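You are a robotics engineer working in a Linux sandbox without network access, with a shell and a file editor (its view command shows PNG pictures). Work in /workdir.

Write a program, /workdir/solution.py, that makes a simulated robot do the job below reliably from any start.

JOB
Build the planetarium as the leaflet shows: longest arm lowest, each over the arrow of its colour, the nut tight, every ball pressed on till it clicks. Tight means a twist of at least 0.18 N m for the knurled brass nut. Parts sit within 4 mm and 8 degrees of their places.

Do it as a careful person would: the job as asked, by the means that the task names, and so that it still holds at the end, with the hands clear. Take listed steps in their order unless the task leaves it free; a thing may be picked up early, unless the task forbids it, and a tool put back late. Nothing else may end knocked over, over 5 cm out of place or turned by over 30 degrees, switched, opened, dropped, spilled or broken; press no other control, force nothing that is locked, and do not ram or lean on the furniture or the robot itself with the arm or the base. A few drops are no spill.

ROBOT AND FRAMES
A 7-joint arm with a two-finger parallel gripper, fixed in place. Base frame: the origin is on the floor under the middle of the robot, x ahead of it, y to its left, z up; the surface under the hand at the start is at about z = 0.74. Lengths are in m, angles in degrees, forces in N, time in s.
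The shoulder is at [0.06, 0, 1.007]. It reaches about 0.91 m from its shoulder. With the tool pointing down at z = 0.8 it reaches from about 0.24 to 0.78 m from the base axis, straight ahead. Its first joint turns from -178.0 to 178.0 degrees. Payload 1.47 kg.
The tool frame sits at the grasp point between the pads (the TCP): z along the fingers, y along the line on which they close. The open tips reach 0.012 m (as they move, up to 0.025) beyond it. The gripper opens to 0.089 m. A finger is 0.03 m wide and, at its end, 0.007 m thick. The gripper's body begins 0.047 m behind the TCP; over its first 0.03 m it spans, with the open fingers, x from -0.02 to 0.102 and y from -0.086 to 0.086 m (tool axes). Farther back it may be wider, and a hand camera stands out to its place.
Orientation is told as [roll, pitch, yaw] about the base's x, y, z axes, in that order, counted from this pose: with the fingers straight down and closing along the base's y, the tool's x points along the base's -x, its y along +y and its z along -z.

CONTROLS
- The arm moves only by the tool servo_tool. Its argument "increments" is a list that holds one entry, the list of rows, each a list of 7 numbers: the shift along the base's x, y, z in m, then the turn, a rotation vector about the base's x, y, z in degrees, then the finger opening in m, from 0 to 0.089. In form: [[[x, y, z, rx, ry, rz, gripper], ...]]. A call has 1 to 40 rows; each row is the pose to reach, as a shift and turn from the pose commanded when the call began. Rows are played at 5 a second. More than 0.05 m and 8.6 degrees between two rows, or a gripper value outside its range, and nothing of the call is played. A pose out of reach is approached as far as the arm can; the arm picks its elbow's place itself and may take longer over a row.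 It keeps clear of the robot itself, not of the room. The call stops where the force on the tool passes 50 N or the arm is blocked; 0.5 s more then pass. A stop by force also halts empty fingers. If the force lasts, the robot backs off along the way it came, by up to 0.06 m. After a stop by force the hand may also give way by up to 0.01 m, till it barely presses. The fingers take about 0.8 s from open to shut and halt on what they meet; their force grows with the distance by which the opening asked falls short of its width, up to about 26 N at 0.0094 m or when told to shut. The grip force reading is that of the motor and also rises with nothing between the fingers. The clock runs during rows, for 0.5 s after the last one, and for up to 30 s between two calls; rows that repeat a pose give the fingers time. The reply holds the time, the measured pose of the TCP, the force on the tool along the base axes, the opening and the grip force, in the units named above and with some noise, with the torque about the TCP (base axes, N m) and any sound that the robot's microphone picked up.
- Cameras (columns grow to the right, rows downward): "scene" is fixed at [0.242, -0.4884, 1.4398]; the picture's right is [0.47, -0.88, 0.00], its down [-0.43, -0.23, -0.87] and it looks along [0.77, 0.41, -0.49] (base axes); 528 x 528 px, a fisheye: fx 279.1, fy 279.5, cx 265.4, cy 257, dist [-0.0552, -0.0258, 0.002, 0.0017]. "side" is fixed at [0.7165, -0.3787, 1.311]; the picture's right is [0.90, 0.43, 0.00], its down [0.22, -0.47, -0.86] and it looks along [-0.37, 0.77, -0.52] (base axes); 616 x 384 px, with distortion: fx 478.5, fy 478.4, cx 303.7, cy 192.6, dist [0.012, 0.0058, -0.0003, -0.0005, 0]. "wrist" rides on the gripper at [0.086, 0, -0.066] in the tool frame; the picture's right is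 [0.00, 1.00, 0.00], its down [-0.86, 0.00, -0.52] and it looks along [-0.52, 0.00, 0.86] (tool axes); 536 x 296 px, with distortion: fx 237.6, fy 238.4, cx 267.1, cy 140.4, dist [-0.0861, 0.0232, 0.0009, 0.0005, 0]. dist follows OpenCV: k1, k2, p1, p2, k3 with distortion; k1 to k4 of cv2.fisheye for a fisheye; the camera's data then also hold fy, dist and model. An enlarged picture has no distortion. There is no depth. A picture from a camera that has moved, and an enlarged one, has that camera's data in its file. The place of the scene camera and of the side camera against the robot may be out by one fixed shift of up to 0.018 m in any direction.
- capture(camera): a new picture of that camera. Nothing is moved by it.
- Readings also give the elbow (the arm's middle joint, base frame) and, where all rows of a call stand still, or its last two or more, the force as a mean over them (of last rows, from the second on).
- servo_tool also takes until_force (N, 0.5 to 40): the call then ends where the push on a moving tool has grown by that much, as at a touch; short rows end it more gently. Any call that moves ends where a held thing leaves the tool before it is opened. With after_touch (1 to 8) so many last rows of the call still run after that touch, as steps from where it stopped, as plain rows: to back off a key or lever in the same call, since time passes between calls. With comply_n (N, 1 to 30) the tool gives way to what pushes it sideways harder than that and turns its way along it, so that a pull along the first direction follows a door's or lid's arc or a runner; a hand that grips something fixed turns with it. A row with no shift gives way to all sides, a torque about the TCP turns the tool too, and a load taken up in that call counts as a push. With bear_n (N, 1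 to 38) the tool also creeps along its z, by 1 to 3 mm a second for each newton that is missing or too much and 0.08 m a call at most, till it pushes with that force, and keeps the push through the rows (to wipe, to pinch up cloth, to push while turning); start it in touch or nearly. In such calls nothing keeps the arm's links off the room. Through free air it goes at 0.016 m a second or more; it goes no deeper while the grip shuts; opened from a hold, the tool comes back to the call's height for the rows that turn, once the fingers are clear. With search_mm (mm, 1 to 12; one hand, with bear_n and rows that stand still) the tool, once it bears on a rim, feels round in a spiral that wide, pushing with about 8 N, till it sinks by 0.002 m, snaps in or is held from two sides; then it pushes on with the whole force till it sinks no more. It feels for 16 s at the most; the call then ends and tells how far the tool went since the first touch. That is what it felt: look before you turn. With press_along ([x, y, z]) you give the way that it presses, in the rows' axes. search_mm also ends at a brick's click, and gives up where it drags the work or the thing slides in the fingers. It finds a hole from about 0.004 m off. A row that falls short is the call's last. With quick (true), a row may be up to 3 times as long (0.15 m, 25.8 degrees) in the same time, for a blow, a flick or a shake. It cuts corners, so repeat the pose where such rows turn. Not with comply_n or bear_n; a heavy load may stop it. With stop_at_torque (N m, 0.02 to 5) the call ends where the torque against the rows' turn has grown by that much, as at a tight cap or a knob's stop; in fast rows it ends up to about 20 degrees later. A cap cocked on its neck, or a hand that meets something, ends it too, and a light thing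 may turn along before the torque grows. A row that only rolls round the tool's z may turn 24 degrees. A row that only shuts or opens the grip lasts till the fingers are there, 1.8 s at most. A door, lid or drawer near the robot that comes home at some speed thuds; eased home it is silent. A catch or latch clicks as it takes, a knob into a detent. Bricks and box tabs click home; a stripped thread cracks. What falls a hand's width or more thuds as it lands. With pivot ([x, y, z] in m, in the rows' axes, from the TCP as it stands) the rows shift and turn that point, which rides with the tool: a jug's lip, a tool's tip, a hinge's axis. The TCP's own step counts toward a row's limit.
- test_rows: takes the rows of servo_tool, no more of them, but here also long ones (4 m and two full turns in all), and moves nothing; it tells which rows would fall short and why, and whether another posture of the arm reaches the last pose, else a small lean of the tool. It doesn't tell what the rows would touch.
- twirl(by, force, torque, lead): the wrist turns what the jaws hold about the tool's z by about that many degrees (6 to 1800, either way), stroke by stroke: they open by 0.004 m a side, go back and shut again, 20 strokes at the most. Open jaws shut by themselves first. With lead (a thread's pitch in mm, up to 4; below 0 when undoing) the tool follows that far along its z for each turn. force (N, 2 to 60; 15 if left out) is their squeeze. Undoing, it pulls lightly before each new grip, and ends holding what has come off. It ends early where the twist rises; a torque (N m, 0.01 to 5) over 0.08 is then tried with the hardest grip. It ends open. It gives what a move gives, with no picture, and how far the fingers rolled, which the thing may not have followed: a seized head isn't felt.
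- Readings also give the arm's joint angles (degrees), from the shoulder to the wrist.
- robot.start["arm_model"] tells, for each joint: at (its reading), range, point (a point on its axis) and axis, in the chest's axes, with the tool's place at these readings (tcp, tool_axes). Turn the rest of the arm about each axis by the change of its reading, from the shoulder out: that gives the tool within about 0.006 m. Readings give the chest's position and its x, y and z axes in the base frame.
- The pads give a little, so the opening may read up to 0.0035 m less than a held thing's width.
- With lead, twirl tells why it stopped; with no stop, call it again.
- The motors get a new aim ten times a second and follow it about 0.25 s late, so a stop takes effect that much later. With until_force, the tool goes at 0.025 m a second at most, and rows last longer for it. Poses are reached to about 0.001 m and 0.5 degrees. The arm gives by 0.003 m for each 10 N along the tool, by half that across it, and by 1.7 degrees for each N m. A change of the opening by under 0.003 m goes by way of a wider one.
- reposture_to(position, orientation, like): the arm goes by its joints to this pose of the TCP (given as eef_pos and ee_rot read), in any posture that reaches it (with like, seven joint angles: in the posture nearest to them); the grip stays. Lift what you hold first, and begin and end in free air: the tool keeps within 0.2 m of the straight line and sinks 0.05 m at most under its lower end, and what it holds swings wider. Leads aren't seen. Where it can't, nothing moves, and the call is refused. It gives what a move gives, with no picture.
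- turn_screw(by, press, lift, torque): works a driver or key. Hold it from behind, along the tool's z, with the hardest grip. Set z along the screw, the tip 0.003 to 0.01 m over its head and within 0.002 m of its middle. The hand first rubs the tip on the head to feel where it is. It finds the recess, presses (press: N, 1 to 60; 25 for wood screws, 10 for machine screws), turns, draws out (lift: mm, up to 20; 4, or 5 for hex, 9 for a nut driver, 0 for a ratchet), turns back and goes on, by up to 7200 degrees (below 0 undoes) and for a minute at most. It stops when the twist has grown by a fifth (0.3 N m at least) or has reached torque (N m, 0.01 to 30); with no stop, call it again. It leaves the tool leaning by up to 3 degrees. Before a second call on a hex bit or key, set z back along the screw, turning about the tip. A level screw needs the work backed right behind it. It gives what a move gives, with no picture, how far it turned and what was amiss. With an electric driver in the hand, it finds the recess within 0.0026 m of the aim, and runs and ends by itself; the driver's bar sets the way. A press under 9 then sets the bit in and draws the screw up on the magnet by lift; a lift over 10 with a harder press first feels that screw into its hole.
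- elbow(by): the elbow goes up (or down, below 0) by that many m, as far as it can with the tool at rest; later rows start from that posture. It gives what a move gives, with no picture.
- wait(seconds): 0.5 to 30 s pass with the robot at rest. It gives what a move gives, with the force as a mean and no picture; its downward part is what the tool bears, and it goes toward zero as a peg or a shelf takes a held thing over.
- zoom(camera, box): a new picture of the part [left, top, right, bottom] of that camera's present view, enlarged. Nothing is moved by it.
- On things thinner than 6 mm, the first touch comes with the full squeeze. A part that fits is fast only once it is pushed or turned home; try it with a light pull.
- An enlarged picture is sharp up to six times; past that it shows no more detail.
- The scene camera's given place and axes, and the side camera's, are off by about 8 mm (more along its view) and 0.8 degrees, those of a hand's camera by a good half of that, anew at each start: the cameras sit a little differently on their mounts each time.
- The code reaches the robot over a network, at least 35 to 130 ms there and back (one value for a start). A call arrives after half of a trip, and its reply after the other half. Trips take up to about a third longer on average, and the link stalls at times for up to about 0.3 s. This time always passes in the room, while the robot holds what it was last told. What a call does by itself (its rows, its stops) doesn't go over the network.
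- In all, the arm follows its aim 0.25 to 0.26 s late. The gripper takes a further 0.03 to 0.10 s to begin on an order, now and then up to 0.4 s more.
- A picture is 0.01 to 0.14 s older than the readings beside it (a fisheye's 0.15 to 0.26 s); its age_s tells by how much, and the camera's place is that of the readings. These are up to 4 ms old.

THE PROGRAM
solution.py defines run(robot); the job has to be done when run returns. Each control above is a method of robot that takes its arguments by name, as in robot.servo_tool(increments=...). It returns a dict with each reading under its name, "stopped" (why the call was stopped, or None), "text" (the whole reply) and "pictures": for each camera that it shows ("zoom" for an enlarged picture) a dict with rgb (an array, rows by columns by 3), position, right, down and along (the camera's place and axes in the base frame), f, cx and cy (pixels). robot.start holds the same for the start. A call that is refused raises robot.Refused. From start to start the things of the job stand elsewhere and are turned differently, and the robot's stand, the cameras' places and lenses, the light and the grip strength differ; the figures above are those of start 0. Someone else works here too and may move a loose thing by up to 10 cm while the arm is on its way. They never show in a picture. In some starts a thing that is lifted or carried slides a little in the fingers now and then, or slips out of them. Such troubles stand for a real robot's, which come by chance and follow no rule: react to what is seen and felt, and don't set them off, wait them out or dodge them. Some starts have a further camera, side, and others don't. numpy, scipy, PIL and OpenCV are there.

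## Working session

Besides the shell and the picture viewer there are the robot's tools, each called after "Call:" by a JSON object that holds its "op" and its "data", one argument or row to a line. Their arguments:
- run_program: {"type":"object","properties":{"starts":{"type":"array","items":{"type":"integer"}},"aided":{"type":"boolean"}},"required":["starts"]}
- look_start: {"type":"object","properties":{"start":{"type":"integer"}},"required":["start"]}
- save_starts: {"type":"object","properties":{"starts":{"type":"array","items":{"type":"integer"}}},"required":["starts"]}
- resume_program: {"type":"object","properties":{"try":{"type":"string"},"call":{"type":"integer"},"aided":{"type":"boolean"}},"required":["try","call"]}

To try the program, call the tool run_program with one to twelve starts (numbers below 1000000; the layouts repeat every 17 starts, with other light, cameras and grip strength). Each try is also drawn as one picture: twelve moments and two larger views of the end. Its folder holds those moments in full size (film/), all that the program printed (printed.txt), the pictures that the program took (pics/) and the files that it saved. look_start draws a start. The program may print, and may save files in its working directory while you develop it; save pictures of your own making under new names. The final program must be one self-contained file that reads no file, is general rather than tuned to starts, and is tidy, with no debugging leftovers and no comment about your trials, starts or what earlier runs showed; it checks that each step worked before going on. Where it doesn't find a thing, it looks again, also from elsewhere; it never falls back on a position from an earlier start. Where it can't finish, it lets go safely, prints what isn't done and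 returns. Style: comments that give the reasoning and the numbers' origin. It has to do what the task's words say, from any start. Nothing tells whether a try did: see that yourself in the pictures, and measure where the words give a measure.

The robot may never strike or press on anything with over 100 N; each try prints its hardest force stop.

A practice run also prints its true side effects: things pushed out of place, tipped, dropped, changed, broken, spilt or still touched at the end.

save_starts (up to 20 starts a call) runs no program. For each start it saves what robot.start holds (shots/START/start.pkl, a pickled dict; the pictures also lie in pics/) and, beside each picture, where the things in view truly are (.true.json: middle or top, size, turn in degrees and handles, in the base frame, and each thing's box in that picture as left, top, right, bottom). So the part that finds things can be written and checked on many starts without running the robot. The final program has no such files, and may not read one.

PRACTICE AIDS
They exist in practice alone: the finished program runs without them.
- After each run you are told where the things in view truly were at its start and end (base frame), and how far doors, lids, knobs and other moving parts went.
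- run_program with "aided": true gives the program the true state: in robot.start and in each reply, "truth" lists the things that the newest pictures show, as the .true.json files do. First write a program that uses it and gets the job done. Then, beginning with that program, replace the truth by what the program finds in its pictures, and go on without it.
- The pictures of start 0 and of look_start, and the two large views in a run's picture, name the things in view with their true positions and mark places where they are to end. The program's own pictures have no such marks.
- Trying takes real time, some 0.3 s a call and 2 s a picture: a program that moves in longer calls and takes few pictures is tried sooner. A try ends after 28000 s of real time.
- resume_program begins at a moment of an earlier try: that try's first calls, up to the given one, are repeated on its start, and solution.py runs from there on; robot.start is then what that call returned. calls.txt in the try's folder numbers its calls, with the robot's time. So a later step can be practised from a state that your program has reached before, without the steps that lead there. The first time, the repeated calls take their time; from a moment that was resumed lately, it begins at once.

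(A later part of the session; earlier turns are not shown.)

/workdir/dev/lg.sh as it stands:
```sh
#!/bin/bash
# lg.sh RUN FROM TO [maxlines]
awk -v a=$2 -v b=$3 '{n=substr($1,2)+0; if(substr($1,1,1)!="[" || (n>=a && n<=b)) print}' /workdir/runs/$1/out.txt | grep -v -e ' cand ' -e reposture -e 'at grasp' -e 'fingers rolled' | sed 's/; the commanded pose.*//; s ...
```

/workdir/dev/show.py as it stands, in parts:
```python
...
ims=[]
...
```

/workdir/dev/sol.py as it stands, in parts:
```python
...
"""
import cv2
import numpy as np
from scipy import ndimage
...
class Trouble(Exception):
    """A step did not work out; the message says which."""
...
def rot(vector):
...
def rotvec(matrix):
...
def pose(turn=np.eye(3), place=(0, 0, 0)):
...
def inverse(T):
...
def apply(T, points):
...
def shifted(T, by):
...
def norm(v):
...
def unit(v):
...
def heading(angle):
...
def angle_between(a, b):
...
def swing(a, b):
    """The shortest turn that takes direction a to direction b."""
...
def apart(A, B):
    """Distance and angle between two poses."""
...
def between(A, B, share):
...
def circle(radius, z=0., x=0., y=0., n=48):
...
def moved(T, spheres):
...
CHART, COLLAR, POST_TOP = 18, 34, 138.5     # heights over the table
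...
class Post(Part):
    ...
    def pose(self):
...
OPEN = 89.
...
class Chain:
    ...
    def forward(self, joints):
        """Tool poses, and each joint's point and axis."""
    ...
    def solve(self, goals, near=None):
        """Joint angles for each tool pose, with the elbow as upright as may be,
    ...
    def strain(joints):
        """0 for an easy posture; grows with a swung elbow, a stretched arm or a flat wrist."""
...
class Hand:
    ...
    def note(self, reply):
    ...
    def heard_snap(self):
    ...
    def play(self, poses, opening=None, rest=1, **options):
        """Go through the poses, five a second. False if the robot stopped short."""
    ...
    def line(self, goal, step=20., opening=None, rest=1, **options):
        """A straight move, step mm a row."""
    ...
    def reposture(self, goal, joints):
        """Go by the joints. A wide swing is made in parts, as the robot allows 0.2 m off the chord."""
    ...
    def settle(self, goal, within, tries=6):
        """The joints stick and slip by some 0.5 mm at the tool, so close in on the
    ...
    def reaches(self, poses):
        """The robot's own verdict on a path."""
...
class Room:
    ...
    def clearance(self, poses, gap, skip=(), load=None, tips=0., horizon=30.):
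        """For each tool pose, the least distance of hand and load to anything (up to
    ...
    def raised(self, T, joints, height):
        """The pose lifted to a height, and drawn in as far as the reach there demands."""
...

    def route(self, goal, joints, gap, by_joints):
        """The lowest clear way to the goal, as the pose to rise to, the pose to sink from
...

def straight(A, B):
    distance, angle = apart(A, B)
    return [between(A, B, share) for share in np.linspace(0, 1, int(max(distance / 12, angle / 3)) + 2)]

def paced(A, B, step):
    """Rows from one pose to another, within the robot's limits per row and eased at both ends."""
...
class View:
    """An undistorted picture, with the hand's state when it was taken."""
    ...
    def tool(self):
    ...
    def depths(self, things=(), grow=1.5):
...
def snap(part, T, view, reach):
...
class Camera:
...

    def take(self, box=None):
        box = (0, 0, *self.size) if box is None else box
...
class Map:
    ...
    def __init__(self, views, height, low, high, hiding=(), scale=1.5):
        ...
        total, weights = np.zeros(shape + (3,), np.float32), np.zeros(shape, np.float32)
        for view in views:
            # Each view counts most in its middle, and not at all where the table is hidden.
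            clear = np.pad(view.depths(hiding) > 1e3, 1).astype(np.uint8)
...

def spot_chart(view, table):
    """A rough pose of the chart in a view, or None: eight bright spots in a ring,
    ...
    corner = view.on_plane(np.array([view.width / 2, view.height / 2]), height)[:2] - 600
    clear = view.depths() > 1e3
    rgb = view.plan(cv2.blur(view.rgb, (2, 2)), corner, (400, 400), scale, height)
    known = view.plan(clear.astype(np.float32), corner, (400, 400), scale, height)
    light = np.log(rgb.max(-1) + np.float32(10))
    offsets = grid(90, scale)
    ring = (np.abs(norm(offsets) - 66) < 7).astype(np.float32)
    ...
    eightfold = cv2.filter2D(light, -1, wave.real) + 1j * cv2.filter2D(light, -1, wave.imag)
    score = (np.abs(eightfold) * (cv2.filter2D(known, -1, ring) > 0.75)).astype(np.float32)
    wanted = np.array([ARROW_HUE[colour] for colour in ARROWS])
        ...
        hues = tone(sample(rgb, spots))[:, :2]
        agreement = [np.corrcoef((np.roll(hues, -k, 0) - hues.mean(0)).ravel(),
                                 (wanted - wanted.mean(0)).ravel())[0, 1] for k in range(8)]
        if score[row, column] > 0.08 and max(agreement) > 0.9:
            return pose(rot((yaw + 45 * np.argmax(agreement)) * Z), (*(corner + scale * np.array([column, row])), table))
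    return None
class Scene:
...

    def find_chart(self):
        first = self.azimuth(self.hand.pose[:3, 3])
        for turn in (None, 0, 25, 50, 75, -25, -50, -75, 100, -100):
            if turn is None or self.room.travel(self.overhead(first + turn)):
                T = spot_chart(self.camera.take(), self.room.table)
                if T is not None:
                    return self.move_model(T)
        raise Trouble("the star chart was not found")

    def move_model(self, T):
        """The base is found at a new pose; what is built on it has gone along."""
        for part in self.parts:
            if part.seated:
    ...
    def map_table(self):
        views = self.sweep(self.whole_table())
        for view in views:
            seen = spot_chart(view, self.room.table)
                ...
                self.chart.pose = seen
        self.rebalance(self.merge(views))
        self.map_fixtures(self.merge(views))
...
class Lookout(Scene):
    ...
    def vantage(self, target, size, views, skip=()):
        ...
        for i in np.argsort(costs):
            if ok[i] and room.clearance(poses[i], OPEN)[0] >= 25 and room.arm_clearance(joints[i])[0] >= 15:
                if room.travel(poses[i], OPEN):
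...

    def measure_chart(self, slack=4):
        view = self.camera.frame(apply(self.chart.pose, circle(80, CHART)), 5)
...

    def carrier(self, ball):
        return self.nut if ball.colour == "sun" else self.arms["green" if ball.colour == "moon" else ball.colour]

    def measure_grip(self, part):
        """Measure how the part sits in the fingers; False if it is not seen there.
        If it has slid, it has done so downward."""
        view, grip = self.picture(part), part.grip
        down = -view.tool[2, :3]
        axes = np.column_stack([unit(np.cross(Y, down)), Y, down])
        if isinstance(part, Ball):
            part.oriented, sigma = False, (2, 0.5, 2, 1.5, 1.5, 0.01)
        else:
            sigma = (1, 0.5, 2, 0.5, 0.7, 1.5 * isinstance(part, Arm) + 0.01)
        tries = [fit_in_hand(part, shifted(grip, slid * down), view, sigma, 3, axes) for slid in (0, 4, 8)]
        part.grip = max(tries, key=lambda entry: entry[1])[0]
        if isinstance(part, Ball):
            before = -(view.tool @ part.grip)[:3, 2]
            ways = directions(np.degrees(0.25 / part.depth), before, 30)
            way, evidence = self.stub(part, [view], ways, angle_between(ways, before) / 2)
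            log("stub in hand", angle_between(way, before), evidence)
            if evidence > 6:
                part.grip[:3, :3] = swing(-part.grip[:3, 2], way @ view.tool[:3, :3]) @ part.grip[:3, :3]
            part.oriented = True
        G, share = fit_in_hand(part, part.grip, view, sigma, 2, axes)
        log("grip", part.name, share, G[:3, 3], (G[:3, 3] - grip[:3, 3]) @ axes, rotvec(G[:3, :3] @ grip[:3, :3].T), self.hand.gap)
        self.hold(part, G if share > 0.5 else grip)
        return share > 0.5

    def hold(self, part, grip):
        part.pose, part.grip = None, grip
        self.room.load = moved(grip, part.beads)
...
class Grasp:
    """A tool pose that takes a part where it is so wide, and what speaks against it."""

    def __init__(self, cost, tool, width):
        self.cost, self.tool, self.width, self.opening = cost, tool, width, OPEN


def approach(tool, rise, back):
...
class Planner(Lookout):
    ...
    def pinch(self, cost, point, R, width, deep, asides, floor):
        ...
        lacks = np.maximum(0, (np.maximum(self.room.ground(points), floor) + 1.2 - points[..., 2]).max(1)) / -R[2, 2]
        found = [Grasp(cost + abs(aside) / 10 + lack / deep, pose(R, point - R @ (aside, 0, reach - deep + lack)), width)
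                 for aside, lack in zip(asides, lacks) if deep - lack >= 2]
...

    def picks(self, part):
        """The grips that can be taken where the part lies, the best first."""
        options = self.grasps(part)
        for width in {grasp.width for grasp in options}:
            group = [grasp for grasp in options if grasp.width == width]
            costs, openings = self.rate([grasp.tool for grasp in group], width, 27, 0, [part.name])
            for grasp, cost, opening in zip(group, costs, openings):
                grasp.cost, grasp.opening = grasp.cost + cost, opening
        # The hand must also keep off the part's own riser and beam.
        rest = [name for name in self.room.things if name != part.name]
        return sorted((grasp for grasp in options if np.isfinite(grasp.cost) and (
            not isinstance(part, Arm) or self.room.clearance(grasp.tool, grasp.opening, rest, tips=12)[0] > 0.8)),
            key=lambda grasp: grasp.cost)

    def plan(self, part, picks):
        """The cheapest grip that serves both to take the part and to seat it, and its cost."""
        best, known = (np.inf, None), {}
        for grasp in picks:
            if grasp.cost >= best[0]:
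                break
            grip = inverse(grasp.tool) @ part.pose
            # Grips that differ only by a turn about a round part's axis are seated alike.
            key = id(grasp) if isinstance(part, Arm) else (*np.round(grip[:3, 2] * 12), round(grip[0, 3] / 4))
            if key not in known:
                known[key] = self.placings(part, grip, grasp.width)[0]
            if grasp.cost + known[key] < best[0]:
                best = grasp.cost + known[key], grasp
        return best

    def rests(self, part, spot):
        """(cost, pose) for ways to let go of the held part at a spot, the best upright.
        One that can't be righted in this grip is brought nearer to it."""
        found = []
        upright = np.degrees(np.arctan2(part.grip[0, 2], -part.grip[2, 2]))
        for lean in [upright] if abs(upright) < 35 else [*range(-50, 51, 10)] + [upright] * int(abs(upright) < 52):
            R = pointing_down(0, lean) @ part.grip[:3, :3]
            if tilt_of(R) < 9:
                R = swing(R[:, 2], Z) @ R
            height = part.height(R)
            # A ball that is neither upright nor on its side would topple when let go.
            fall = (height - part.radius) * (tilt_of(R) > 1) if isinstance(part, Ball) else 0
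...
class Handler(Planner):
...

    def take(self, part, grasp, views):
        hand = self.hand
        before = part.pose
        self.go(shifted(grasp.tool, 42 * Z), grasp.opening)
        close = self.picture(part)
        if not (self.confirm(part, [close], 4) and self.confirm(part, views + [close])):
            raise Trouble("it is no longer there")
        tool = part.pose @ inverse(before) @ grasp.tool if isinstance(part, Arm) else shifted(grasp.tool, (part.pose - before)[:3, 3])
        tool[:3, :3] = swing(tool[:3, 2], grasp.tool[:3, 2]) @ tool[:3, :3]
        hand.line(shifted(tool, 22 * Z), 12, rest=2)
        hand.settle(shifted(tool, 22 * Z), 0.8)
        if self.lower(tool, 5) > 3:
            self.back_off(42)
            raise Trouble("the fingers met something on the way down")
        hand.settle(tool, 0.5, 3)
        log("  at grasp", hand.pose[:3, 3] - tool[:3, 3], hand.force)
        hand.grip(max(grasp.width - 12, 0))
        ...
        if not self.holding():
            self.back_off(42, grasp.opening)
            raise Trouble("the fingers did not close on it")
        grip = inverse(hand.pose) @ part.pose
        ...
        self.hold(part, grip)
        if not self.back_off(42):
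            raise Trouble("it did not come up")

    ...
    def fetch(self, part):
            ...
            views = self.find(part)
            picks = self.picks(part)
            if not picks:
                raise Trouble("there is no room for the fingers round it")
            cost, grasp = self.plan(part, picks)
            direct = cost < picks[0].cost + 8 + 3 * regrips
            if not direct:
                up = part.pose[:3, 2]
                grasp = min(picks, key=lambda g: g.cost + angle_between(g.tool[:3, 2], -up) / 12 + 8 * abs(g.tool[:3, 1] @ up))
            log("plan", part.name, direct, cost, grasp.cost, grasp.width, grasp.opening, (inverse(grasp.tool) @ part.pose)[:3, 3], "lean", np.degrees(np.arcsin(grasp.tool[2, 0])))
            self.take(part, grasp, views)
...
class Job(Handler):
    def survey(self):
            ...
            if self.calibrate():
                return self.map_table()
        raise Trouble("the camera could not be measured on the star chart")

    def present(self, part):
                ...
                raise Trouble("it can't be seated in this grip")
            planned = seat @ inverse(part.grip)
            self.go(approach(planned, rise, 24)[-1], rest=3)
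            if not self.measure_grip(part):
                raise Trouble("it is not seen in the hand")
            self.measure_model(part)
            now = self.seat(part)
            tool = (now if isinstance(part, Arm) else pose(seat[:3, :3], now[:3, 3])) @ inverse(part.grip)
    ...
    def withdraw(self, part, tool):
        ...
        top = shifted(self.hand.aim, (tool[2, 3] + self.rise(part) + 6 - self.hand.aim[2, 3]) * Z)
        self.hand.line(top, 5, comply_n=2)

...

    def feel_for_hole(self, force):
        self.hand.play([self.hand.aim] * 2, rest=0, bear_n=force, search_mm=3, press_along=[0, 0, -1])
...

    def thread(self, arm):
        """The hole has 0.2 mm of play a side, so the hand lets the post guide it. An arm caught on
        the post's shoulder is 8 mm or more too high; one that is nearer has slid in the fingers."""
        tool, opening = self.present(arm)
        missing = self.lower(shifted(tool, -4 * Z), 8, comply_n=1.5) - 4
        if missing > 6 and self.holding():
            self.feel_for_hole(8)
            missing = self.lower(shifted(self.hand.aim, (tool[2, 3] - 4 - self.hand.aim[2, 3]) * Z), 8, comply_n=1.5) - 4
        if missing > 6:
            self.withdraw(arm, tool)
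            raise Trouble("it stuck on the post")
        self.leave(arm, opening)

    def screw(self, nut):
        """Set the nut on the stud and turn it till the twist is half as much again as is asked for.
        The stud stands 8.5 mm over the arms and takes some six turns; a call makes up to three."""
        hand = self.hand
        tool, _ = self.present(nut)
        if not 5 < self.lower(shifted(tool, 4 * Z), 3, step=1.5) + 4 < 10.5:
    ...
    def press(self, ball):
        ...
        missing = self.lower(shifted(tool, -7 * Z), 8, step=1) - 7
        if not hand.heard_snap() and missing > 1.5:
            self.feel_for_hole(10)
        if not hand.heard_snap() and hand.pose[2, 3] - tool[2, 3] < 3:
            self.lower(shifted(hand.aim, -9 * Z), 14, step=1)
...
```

View /workdir/v/a.png

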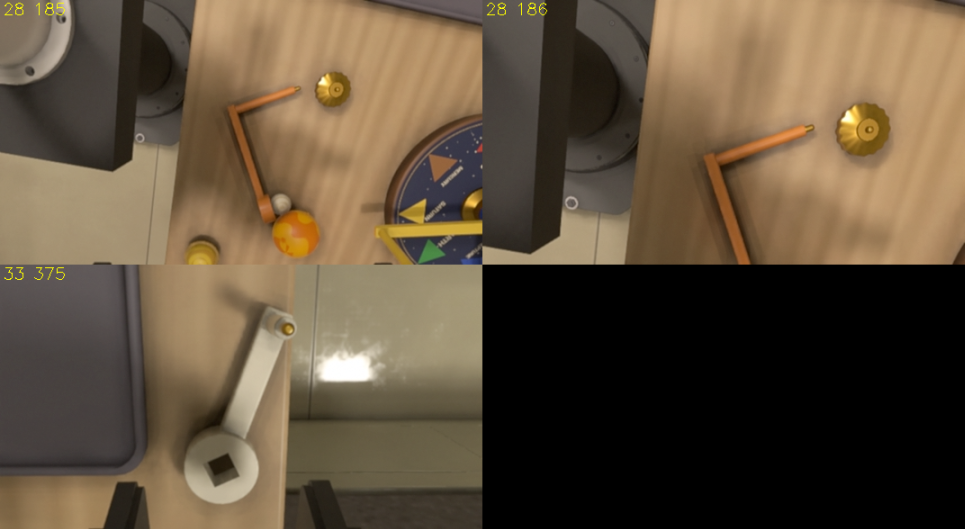

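```bash
cd /workdir; python3 build.py offline; cd dev; cat > t.py <<'EOF'
from sol import *
import glob
sc=load_state(sorted(glob.glob('/workdir/runs/019_start32/state_*trouble_orange*'))[0]); p=sc.arms['orange']; room=sc.room; h=sc.hand
def who(T,gap,load):
    names=list(room.things)
    cl={n:room.clearance(T,gap,[m for m in names if m!=n],load=load)[0] for n in names if room.things[n].pose is not None}
    n=min(cl,key=cl.get); return n,round(cl[n],1)
print('up',[who(shifted(h.aim,z*Z),28,room.load) for z in range(0,200,25)])
cost,seat,op=sc.placings(p,p.grip,28); goal=approach(seat@inverse(p.grip),sc.rise(p)+4,24)[-1]
print('goal',[who(shifted(goal,z*Z),28,room.load) for z in range(0,100,25)], sc.hand.chain.solve(goal))
sc=load_state(sorted(glob.glob('/workdir/runs/019_start64/state_*trouble_yellow*'))[0]); p=sc.arms['yellow']; room=sc.room; h=sc.hand
c,g=sc.plan(p,sc.picks(p)); goal=shifted(g.tool,42*Z); print(goal[:3,3],g.tool[:3,2])
print('goal',[who(shifted(goal,z*Z),42,None) for z in range(0,200,25)], sc.hand.chain.solve([shifted(goal,z*Z) for z in range(0,250,50)]))
EOF
python3 t.py
```

```text
up [('teal arm', np.float64(-1.6)), ('teal arm', np.float64(-4.8)), ('teal arm', np.float64(-4.7)), ('teal arm', np.float64(-5.1)), ('teal arm', np.float64(0.8)), ('teal arm', np.float64(25.6)), ('star chart', np.float64(30.0)), ('star chart', np.float64(30.0))]
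goal [('post', np.float64(25.7)), ('star chart', np.float64(30.0)), ('star chart', np.float64(30.0)), ('star chart', np.float64(30.0))] (array([[ 10.  ,  -6.47,  -0.  , 132.84, -16.67,  44.68,  60.37]]), array([ True]))
[572.03 284.16 811.81] [ 0.54 -0.51 -0.67]
goal [('blue arm', np.float64(8.2)), ('blue arm', np.float64(8.2)), ('blue arm', np.float64(11.4)), ('blue arm', np.float64(12.9)), ('blue arm', np.float64(21.3)), ('star chart', np.float64(30.0)), ('star chart', np.float64(30.0)), ('star chart', np.float64(30.0))] (array([[ 43.72,  35.47,  -0.  , 102.62, -60.58,  58.44, 128.48],
       [ 44.1 ,  29.93,  -0.  , 103.01, -57.81,  61.31, 123.53],
       [ 44.54,  25.19,  -0.  , 102.12, -55.23,  64.69, 118.46],
       [ 45.  ,  21.34,  -0.  ,  99.92, -52.95,  68.56, 113.37],
       [ 45.49,  18.48,  -0.  ,  96.37, -51.04,  72.85, 108.3 ]]), array([ True,  True,  True,  True,  True]))
```

```bash
cd /workdir; g(){ grep -E "$2" runs/$1/out.txt | sed 's/  */ /g; s/\[ /[/g' | cut -c1-130; }; g 019_start43 "\] chart|TROUBLE (blue|red|white)" | awk '$4<0.7 || /TROUB/' | head -14; g 019_start43 "orient white" | tail -2; echo; bash dev/lg.sh 019_start31 244 262 30 130 | grep -v -e '^ ' -e "stopped in"; cd dev; N=$(grep -E "\] chart" ../runs/019_start43/out.txt | awk '$4<0.6{print substr($1,2)}' | paste -sd,); echo $N; python3 pics.py 3 0.55 019_start43:$N
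```

```text
[110 177s] chart 0.27 [586.03 55.48 740.43] [-1.64 -1.03 0. ] [0. -0. -0.83]
[136 208s] TROUBLE blue arm the star chart was not found
[142 216s] chart 0.29 [586.48 55.27 740.43] [-1.19 -1.24 -0. ] [0. -0. -0.77]
[168 247s] TROUBLE blue arm the star chart was not found
[174 255s] chart 0.3 [586.02 55.37 740.43] [-1.65 -1.15 0. ] [0. -0. -0.77]
[200 284s] TROUBLE blue arm the star chart was not found
[228 353s] chart 0.28 [584.26 57.46 740.43] [-3.41 0.94 -0. ] [0. 0. 1.13]
[233 357s] TROUBLE blue arm the base had moved
[599 1101s] chart 0.0 [578.98 55.22 740.41] [0. 0. 0.] [0. 0. 0.]
[607 1109s] TROUBLE red planet the base had moved
[672 1203s] TROUBLE white planet there is no room for the fingers round it
[668 1196s] orient white planet 0.96 spare -3.78 tilt 119.04 -128.67 evidence 13.15
[672 1203s] orient white planet 0.95 spare -3.72 tilt 119.04 -128.67 evidence 29.63

[244 443s] shut 28.1 [-0.24 0.04 -0.07]
[248 451s] grip orange arm 0.97 [-2.77 0.11 30.73] [-0.55 0.09 0.65] [-0.03 -0.45 0.17] 28.1
[249 451s] chart 1.0 [335.52 318.16 740.32] [0.04 0.14 -0.] [0. -0. -0.04]
[251 454s] over seat [0.17 0.23 72.22] 0.32
[252 456s] lower [0.07 0.03 57.62] [-0.6 -1.3 -1.]
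[253 474s] the tool went since the first touch: [-0.0028, -0.0084, -0.0007]
[253 474s] searched [327.9 306.7 838.9] [-0.66 -1.21 5.06]
[254 476s] lower [-0.1 -0.1 2.12] [2.76 4.46 6.45]
[257 480s] chart 0.22 [332.76 316.59 740.31] [-2.76 -1.57 -0.] [-0. -0. 0.46]
[258 480s] check orange arm 0.2 [0.01 -0. 0.11] [0.09 -0. -0.45]
[262 482s] check orange arm 0.17 [-0.04 0.12 -0.27] [-0.02 -0.05 -0.9]
[262 482s] TROUBLE orange arm it did not stay in its place
110,142,174,228,599
```

View /workdir/v/a.png

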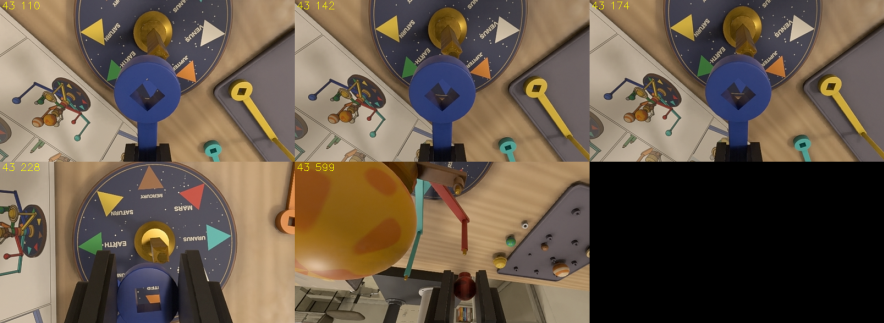

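```bash
cd /workdir; python3 - <<'EOF'
def sub(f,a,b,n=1):
    s=open(f).read(); assert s.count(a)>=1,(f,a); open(f,'w').write(s.replace(a,b,n))
def cut(f,a,b,new):
    s=open(f).read(); i=s.index(a); j=s.index(b,i) if b else len(s); open(f,'w').write(s[:i]+new+s[j:])
r='src/30_room.py'
cut(r,"    def route(","def straight(",'''    def passes(self, legs, gap, load, ends):
        """Whether straight legs keep 20 mm from everything. Less will do straight over an end
        that is itself closer; ends are given as (pose, clearance)."""
        for A, B in legs:
            path = np.array(straight(A, B))
            need = np.full(len(path), 20.)
            for end, room in ends:
                way = path[:, :3, 3] - end[:3, 3]
                need = np.minimum(need, min(room, 6) - 2 + 0.02 * norm(way) + 0.3 * norm(way[:, :2]))
            if (self.clearance(path, gap, load=load, horizon=20) < need).any():
                return False
        return True

    def way_out(self, T, gap, load):
        """The corners of a way from a pose to one with open air over it: a short rise and
        a level move, if it is under a beam of the model. None if there is no such way."""
        room = self.clearance(T, gap, load=load)[0]
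        if self.passes([(T, shifted(T, 220 * Z))], gap, load, [(T, room)]):
            return []
        for far in (20, 45, 75, 110, 160):
            found = []
            for up in (0, 10, 25):
                A = shifted(T, up * Z)
                for B in (shifted(A, far * heading(yaw)) for yaw in range(0, 360, 24)):
                    if self.clearance(straight(B, shifted(B, 220 * Z))[::2], gap, load=load, horizon=8).min() > min(room + up, 7):
                        rooms = self.clearance(straight(T, A) + straight(A, B, 5), gap, load=load, horizon=15)
                        if rooms.min() > min(room - 0.5, 3):
                            found.append((rooms.mean(), A, B))
            for _, A, B in sorted(found, key=lambda entry: -entry[0])[:4]:
                if (self.hand.chain.solve([B, shifted(B, 40 * Z)])[1].all()
                        and self.passes([(B, shifted(B, 220 * Z))], gap, load, [(B, self.clearance(B, gap, load=load)[0])])):
                    return [A, B]
        return None

    def route(self, goal, joints, gap, by_joints):
        """The lowest clear way to the goal, as the pose to rise to, the pose to sink from and
        the posture there. A crossing by the joints is less exact than rows and keeps 35 mm."""
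        hand, load = self.hand, self.load
        ends = [(T, self.clearance(T, g, load=load)[0]) for T, g in ((hand.aim, hand.gap), (goal, gap))]
        tops = []
        # The fingers take their new opening only once the hand is up.
        for (T, _), q, g in zip(ends, (hand.joints, joints), (hand.gap, max(gap, hand.gap))):
            heights = [T[2, 3]] + [h for h in self.table + np.arange(80, 401, 40) if h > T[2, 3] + 15]
            tops.append([(A, qa) for A, qa in (self.raised(T, q, height) for height in heights)
                         if A is not None and self.passes([(T, A)], g, load, ends)])
        for (A, qa), (B, qb) in sorted(product(*tops), key=lambda pair: pair[0][0][2, 3] + pair[1][0][2, 3]):
            if by_joints:
                crossing = hand.chain.forward(np.linspace(qa, qb, int(np.abs(qb - qa).max() / 2.5) + 2))[0]
                clear = all(self.clearance(some, hand.gap, load=load, horizon=40).min() >= 35
                            for some in (crossing[[0, -1]], crossing[::5], crossing))
            else:
                clear = self.passes([(A, B)], max(gap, hand.gap), load, ends)
            if clear:
                return A, B, qb
        return None

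    def travel(self, goal, opening=None, rest=2):
        """Bring the hand to a pose, with that opening if it is empty.
        False if there is no way or the move was stopped."""
        hand = self.hand
        opening = opening if self.load is None else None
        out, into = self.way_out(hand.aim, hand.gap, self.load), self.way_out(goal, opening or hand.gap, self.load)
        if into is None:
            log("no way into", goal[:3, 3])
            return False
        if out or into:
            log("  ways", [T[:3, 3] - hand.aim[:3, 3] for T in out or []], [T[:3, 3] - goal[:3, 3] for T in into])
        stops = into[::-1] + [goal]
        return (all(hand.line(T, 10, until_force=8) for T in out or []) and self.cross(stops[0], opening, rest)
                and all(hand.line(T, 10, rest=rest, until_force=8) for T in stops[1:]))

    def cross(self, goal, opening, rest):
        hand = self.hand
        joints, ok = hand.chain.solve(goal)
        near, near_ok = hand.chain.solve(goal, hand.joints)
        if near_ok[0] and (not ok[0] or hand.chain.strain(near)[0] < hand.chain.strain(joints)[0] + 0.7):
            joints, ok = near, near_ok
        if not ok[0]:
            log("no IK for", goal[:3, 3])
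            return False
        # In straight moves the elbow drifts and the wrist can't unwind, so long ones go by the joints.
        swivel = np.abs(joints[0] - hand.joints)
        far = swivel[[0, 2, 4]].max() > 35 or swivel[6] > 130 or apart(hand.aim, goal)[0] > 300
        step = 45 if self.load is None else 36
        for by_joints in (far, not far):
            way = self.route(goal, joints[0], opening or hand.gap, by_joints)
            if way is None:
                continue
            A, B, posture = way
            up, down = paced(hand.aim, A, step), paced(B, goal, step) or [goal]
            # The arm rounds off corners, so it pauses before it sinks among things.
            over = paced(A, B, step) + [B] * (B[2, 3] > goal[2, 3] + 5)
            if by_joints:
                if up and not hand.play(up, rest=0):
                    return False
                if hand.reposture(B, posture):
                    return hand.play(down, opening, rest)
                if hand.stopped:
                    return False
            elif hand.reaches(up + over + down):
                if up and opening not in (None, hand.opening):
                    return hand.play(up, rest=0) and hand.play(over + down, opening, rest)
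                return hand.play(up + up[-1:] + over + down, opening, rest)
        log("no way to", goal[:3, 3])
        return False


''')
sub(r,'''def straight(A, B):
    distance, angle = apart(A, B)
    return [between(A, B, share) for share in np.linspace(0, 1, int(max(distance / 12, angle / 3)) + 2)]''',
'''def straight(A, B, step=12):
    distance, angle = apart(A, B)
    shares = np.linspace(0, 1, int(max(distance / step, angle / 3)) + 2)
    if angle < 1e-6:
        return [shifted(A, share * (B - A)[:3, 3]) for share in shares]
    return [between(A, B, share) for share in shares]''')
sub('src/10_geometry.py','import cv2\n','from itertools import product\n\nimport cv2\n')
g='src/60_grasp.py'
sub(g,'''    """A tool pose that takes a part where it is so wide, and what speaks against it."""

    def __init__(self, cost, tool, width):
        self.cost, self.tool, self.width, self.opening = cost, tool, width, OPEN''','''    """A tool pose that takes a part where it is so wide, and what speaks against it.
    The fingers come down on it from rise mm higher, and go up as far with it."""

    def __init__(self, cost, tool, width):
        self.cost, self.tool, self.width = cost, tool, width
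        self.opening, self.rise = OPEN, 42''')
sub(g,"Grasp(cost + abs(aside) / 10 + lack / deep,","Grasp(cost + abs(aside) / 15 + 3 * lack / deep,")
cut(g,"    def picks(","    def rests(",'''    def picks(self, part):
        """The grips for which the hand has room where the part lies, the best first."""
        options = self.grasps(part)
        for width in {grasp.width for grasp in options}:
            group = [grasp for grasp in options if grasp.width == width]
            costs, openings = self.rate([grasp.tool for grasp in group], width, 6, 0, [part.name])
            for grasp, cost, opening in zip(group, costs, openings):
                grasp.cost, grasp.opening = grasp.cost + cost, opening
        # The hand must also keep off the part's own riser and beam.
        rest = [name for name in self.room.things if name != part.name]
        options = [grasp for grasp in options if np.isfinite(grasp.cost) and (
            not isinstance(part, Arm) or self.room.clearance(grasp.tool, grasp.opening, rest, tips=12)[0] > 0.8)]
        for grasp in options:
            load = moved(inverse(grasp.tool) @ part.pose, part.beads)
            rooms = self.room.clearance([shifted(grasp.tool, up * Z) for up in (6, 18, 30, 42, 65, 90)],
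                                        grasp.opening, [part.name], load, 12, 12)
            least = rooms[1:].min()
            grasp.rise = 42 if least > min(rooms[0], 3) else 6
            grasp.cost += (12 - max(least, 0)) ** 2 / 40
        return sorted(options, key=lambda grasp: grasp.cost)

    def passable(self, part, grasp):
        """Whether the open hand has a way to the grip, and a way from it with the part."""
        room, T, hover = self.room, part.pose, shifted(grasp.tool, grasp.rise * Z)
        if not self.hand.chain.solve(hover)[1][0] or room.way_out(hover, grasp.opening, None) is None:
            return False
        part.pose = None
        way = room.way_out(hover, grasp.width, moved(inverse(grasp.tool) @ T, part.beads))
        part.pose = T
        return way is not None

    def plan(self, part, picks):
        """The cheapest grip that serves both to take the part and to seat it, and its cost."""
        best, known, blocked = (np.inf, None), {}, 0
        for grasp in picks:
            if grasp.cost >= best[0] or blocked > 8:
                break
            grip = inverse(grasp.tool) @ part.pose
            # Grips that differ only by a turn about a round part's axis are seated alike.
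            key = id(grasp) if isinstance(part, Arm) else (*np.round(grip[:3, 2] * 12), round(grip[0, 3] / 4))
            if key not in known:
                known[key] = self.placings(part, grip, grasp.width)[0]
            if grasp.cost + known[key] < best[0]:
                if self.passable(part, grasp):
                    best = grasp.cost + known[key], grasp
                else:
                    blocked += 1
        return best

    def any_grip(self, part, picks):
        """The best grip for moving the part; if it is not upright, one in which a lean rights it most."""
        up = part.pose[:3, 2]
        picks = sorted(picks, key=lambda g: g.cost + angle_between(g.tool[:3, 2], -up) / 12 + 8 * abs(g.tool[:3, 1] @ up))
        return next((grasp for grasp in picks[:25] if self.passable(part, grasp)), None)

''')
j='src/70_job.py'
cut(j,"    def take(","        hand.settle(tool, 0.5, 3)",'''    def take(self, part, grasp, views):
        hand = self.hand
        before = part.pose
        self.go(shifted(grasp.tool, grasp.rise * Z), grasp.opening)
        close = self.picture(part)
        if not (self.confirm(part, [close], 4) and self.confirm(part, views + [close])):
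            raise Trouble("it is no longer there")
        tool = part.pose @ inverse(before) @ grasp.tool if isinstance(part, Arm) else shifted(grasp.tool, (part.pose - before)[:3, 3])
        tool[:3, :3] = swing(tool[:3, 2], grasp.tool[:3, 2]) @ tool[:3, :3]
        over = shifted(tool, min(grasp.rise, 22) * Z)
        hand.line(over, 12, rest=2)
        hand.settle(over, 0.8)
        if self.lower(tool, 5) > 3:
            hand.line(over, 12)
            raise Trouble("the fingers met something on the way down")
''')
sub(j,'''            self.back_off(42, grasp.opening)
''','''            self.back_off(grasp.rise, grasp.opening)
''')
sub(j,'''        if not self.back_off(42):
            raise Trouble("it did not come up")''','''        if not (self.back_off(grasp.rise) and self.holding()):
            raise Trouble("it did not come up")''')
cut(j,"            picks = self.picks(part)\n",'            log("plan"','''            picks = self.picks(part)
            cost, grasp = self.plan(part, picks)
            direct = grasp is not None and cost < picks[0].cost + 8 + 3 * regrips
            if not direct:
                grasp = self.any_grip(part, picks)
            if grasp is None:
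                raise Trouble("there is no room for the fingers round it")
''')
sub(j,'grasp.width, grasp.opening, (inverse','grasp.width, grasp.opening, grasp.rise, (inverse')
cut(j,"    def feel_for_hole(","    def thread(",'''    def rub(self, part, radius, twist):
        """Circle a part that has caught on a rim, in a widening spiral and with a push of only
        3 N, which doesn't drag the base along, so that it sinks where the hole is."""
        T = self.hand.aim @ part.grip
        steps = np.arange(1, 37)
        places = T[:3, 3] + radius * (steps[:, None] / 36) ** 0.6 * heading(50. * steps)
        turns = rot(twist * (np.sin(1.9 * steps) * np.minimum(1, steps / 12))[:, None] * Z) @ T[:3, :3]
        self.hand.play([pose(R, place) @ inverse(part.grip) for R, place in zip(turns, places)],
                       rest=0, bear_n=3, press_along=[0, 0, -1])
        log("  rubbed", (self.hand.pose @ part.grip - T)[:3, 3], self.hand.force)

''')
cut(j,'''        """The hole has 0.2 mm''','    def screw(','''        """The hole has 0.2 mm of play a side, so the hand lets the post guide it. An arm caught on
        the post's shoulder is 8 mm or more too high; one that is nearer has slid in the fingers."""
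        hand = self.hand
        tool, opening = self.present(arm)
        for attempt in range(3):
            if attempt:
                self.rub(arm, 1.5, 2.5)
                hand.line(pose(tool[:3, :3], hand.aim[:3, 3]))
            missing = self.lower(shifted(hand.aim, (tool[2, 3] - 4 - hand.aim[2, 3]) * Z), 6, comply_n=1.5) - 4
            if not self.holding():
                raise Trouble("it slipped out of the fingers")
            if missing < 6:
                return self.leave(arm, opening)
        self.withdraw(arm, tool)
        raise Trouble("it stuck on the post")

''')
sub(j,"            self.feel_for_hole(10)\n","            self.rub(ball, 2, 0)\n")
sub(j,"if not hand.heard_snap() and missing > 1.5:","if not hand.heard_snap() and missing > 1.5 and self.holding():")
sub(j,"self.hand.line(top, 5, comply_n=2)","self.hand.line(top, 5, comply_n=2, until_force=12)")
# chart
s='src/50_survey.py'
sub(s,'def spot_chart(view, table):','def spot_chart(view, table, hiding=()):')
sub(s,'clear = view.depths() > 1e3\n    rgb','clear = view.depths(hiding) > 1e3\n    rgb')
cut(s,"        agreement = [np.corrcoef","            return pose(rot((yaw",'''        shown = np.nonzero(sample(known, spots) > 0.5)[0]
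        if score[row, column] < 0.08 or len(shown) < 6:
            continue
        agreement = [np.corrcoef(*((h - h.mean(0)).ravel() for h in (hues[shown], wanted[shown - k])))[0, 1] for k in range(8)]
        if max(agreement) > 0.9:
''')
sub(s,"cv2.filter2D(known, -1, ring) > 0.75","cv2.filter2D(known, -1, ring) > 0.7")
sub(s,"    light = np.log(rgb.max(-1) + np.float32(10))\n","    light = np.log(rgb.max(-1) + np.float32(10))\n")
cut(s,"    def find_chart(","    def move_model(",'''    def find_chart(self):
        """Look for the base from high up, first where it was last seen."""
        first = self.azimuth((self.hand.pose if self.chart.pose is None else self.chart.pose)[:3, 3])
        held = [part for part in self.parts if part.grip is not None]
        for turn in (None, 0, 12, -12, 25, 50, 75, -25, -50, -75, 100, -100):
            if turn is None or self.room.travel(self.overhead(first + turn)):
                T = spot_chart(self.camera.take(), self.room.table, held)
                if T is not None:
                    return self.move_model(T)
        raise Trouble("the star chart was not found")

''')
cut(s,"        for view in views:\n            seen = spot_chart","        self.rebalance(","")
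sub(s,"        views = self.sweep(self.whole_table())\n        self.rebalance","        views = self.sweep(self.whole_table())\n        self.rebalance")
l='src/55_look.py'
cut(l,"    def measure_chart(","    def carrier(",'''    def measure_chart(self, reaches=(0, 14)):
        """Measure the base from where the hand is; False if it is not seen at or near its place."""
        chart = self.chart
        view = self.camera.frame(apply(chart.pose, circle(80, CHART)), 5)
        for reach in reaches:
            T = snap(chart, chart.pose, view, reach) if reach else chart.pose
            T, share = fit(chart, T, [view], (4, 4, 0.1, 0.01, 0.01, 3), 4, self.others(chart))
            log("chart", share, T[:3, 3], T[:3, 3] - chart.pose[:3, 3], rotvec(T[:3, :3] @ chart.pose[:3, :3].T))
            if share > 0.7:
                self.move_model(T)
                return True
        return False

    def watch_model(self):
        """Measure the base from above, and seek it if someone has moved it."""
        for attempt in range(3):
            if attempt:
                self.find_chart()
            model = [name for name, thing in self.room.things.items() if thing.seated or thing is self.post]
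            self.look_down_on(apply(self.chart.pose, CHART * Z), 60, model, 360)
            if self.measure_chart():
                return
        raise Trouble("the base could not be measured")

    def measure_model(self, part):
        """Measure where the seat for a part is now; False if it is not seen. The base slides
        easily, and the square hole's play lets an arm point up to 2 degrees off its arrow."""
        seen = self.measure_chart()
        if isinstance(part, Ball):
            carrier = self.carrier(part)
            view = self.camera.frame(apply(carrier.pose, carrier.pins[part.colour] - 8 * Z), 20)
            sigma = (0.3, 0.3, 0.3, 0.2, 0.2, 2 if isinstance(carrier, Arm) else 0.01)
            T, share = fit(carrier, carrier.pose, [view], sigma, 5, self.others(carrier), carrier.pose[:3, :3])
            log("arm", carrier.name, share, (inverse(carrier.pose) @ T)[:3, 3], rotvec(carrier.pose[:3, :3].T @ T[:3, :3]), "pin", apply(T, carrier.pins[part.colour]) - apply(carrier.pose, carrier.pins[part.colour]))
            if share > 0.6:
                carrier.pose, seen = T, True
        return seen

''')
cut(l,"    def measure_grip(","    def hold(",'''    def measure_grip(self, part):
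        """Measure how the part sits in the fingers; False if it is not seen there. One picture
        tells little of the distance, so this relies on the part sliding only downward."""
        view, grip = self.picture(part), part.grip
        down = -view.tool[2, :3]
        axes = np.column_stack([unit(np.cross(Y, down)), Y, down])
        part.oriented = False
        sigma = (0.2, 0.5, 2, 0.5, 0.7, 1.5 * isinstance(part, Arm) + 0.01)
        best = 0
        for slid in (0, 4, 8):
            G, share = fit_in_hand(part, shifted(grip, slid * down), view, sigma, 3, axes)
            if share > best + 0.15:
                part.grip, best = G, share
        if isinstance(part, Ball):
            before = -(view.tool @ part.grip)[:3, 2]
            ways = directions(np.degrees(0.25 / part.depth), before, 30)
            way, evidence = self.stub(part, [view], ways, angle_between(ways, before) / 2)
            log("stub in hand", angle_between(way, before), evidence)
            if evidence > 6:
                part.grip[:3, :3] = swing(-part.grip[:3, 2], way @ view.tool[:3, :3]) @ part.grip[:3, :3]
            part.oriented = True
        G = part.grip
        log("grip", part.name, best, G[:3, 3], (G[:3, 3] - grip[:3, 3]) @ axes, rotvec(G[:3, :3] @ grip[:3, :3].T), self.hand.gap)
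        self.hold(part, G if best > 0.5 else grip)
        return best > 0.5

''')
sub(l,"room.clearance(poses[i], OPEN)[0] >= 25","room.clearance(poses[i], OPEN, load=room.load)[0] >= 25")
sub(j,'''            self.measure_model(part)
''','''            if not self.measure_model(part):
                self.watch_model()
                # If it is where it was, it was only hidden from here.
                if apart(self.seat(part), before)[0] > 2:
                    continue
                self.go(hover, rest=3)
''')
sub(j,'''            planned = seat @ inverse(part.grip)
            self.go(approach(planned, rise, 24)[-1], rest=3)
''','''            planned, before = seat @ inverse(part.grip), self.seat(part)
            hover = approach(planned, rise, 24)[-1]
            self.go(hover, rest=3)
''')
sub(j,'''                return self.map_table()''','''                self.map_table()
                return self.watch_model()''')
EOF
python3 build.py offline; cd dev; cat > t.py <<'EOF'
from show import *
import sol
ims.clear()
for run in ('019_start33','019_start43','019_start64','018_start31','018_start28'):
  for f in sorted(glob.glob(f'/workdir/runs/{run}/state_*held*')):
    n0=int(f.split('state_')[1][:4]); sc=load_state(f); p=[q for q in sc.parts if q.grip is not None][0]
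    n=[int(l[1:].split()[0]) for l in open(f'/workdir/runs/{run}/out.txt') if '] grip ' in l and int(l[1:].split()[0])>n0]
    if not n or n[0]>n0+12: continue
    out=[]; sol.log=lambda *a:out.append(a)
    for m,name,k,d in read_log(f'/workdir/runs/{run}/log.pkl'):
        if m<n[0] and isinstance(d,dict) and 'eef_pos' in d: last=d
        if m==n[0]: break
    sc.hand.note(last); v=View(sc.camera,d['pictures']['zoom']); sc.picture=lambda *a:v; sol.match_edges=_me=__import__('show')._me
    sc.measure_grip(p); a=out[-1]; print('%s %.2f (%.1f %.1f %.1f)'%(p.name[:3]+p.name.partition(' ')[2][:1].upper(),a[2],*a[4]),end=' | ')
  print()
EOF
python3 t.py
```

```text
bluA 0.55 (-0.1 0.2 -0.2) | teaA 0.90 (-0.1 0.2 1.1) | yelA 0.92 (0.1 0.2 -0.1) | oraA 0.95 (-0.0 0.2 0.8) | redA 0.87 (-0.0 0.1 0.7) | redA 0.89 (-0.1 0.3 -0.2) | greA 0.76 (-0.1 0.2 -0.2) | 
bluA 0.93 (-0.0 0.1 0.3) | bluA 0.84 (-0.1 0.1 -0.2) | teaA 0.93 (0.0 0.1 1.2) | yelA 0.94 (-0.0 0.1 -0.1) | oraA 0.96 (-0.0 0.1 0.6) | redA 0.89 (-0.1 0.0 -0.2) | greA 0.37 (-0.1 0.3 -2.7) | greA 0.98 (-0.0 0.2 0.3) | whiA 0.92 (-0.0 0.0 -0.0) | broA 0.81 (0.0 0.0 -0.4) | nut 0.98 (0.0 0.1 0.1) | sun 0.94 (0.1 0.0 0.0) | redP 0.92 (-0.0 0.2 -0.2) | greP 0.99 (-0.0 0.2 0.1) | 
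bluA 0.93 (-0.0 0.3 -0.6) | teaA 0.92 (0.0 0.2 0.7) | yelA 0.98 (-0.1 0.3 0.3) | oraA 0.97 (-0.0 0.2 0.8) | redA 0.99 (-0.2 0.1 -0.2) | greA 0.75 (-0.1 0.1 -0.4) | whiA 0.85 (0.1 0.2 0.0) | broA 0.73 (-0.1 0.2 0.1) | broA 0.78 (-0.1 0.3 0.1) | broA 0.78 (-0.1 0.2 0.0) | 
bluA 0.93 (-0.1 0.3 0.3) | teaA 0.95 (0.0 0.3 0.6) | yelA 0.95 (-0.1 0.3 2.0) | oraA 0.94 (0.2 0.4 1.0) | redA 0.79 (0.0 0.3 7.4) | 
bluA 0.93 (-0.0 0.5 0.9) | teaA 0.93 (0.2 0.5 1.3) | yelA 0.99 (0.2 0.5 1.0) | oraA 0.96 (0.1 0.5 0.5) | redA 0.93 (-0.1 0.5 -1.0) | greA 0.80 (-0.1 0.5 -0.3) | whiA 0.97 (0.3 0.5 4.3) | broA 0.99 (-0.2 0.5 0.4) | nut 0.98 (0.1 0.3 2.1) | 
```

```bash
cd /workdir && ls && wc -l src/*.py && ls dev && ls -d tries/* 2>/dev/null | tail -20; nproc; free -g
```

```text
build.py
dev
pics
runs
shots
solution.py
src
start0
v
     7 src/00_head.py
   124 src/10_geometry.py
   198 src/15_parts.py
   206 src/20_robot.py
   203 src/30_room.py
   295 src/40_camera.py
   166 src/45_map.py
   259 src/50_survey.py
   233 src/55_look.py
   225 src/60_grasp.py
   294 src/70_job.py
    13 src/90_run.py
  2223 total
__pycache__
balls.py
cal0.py
det.py
harness.py
lg.sh
maps.py
meas.py
mont.py
pics.py
plan0.py
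plan1.py
raw.py
show.py
sol.py
t.py
t2.py
tail.py
thr.py
truth.py
x0.py
2
               total        used        free      shared  buff/cache   available
Mem:               3           0           3           0           0           3
Swap:              0           0           0
```

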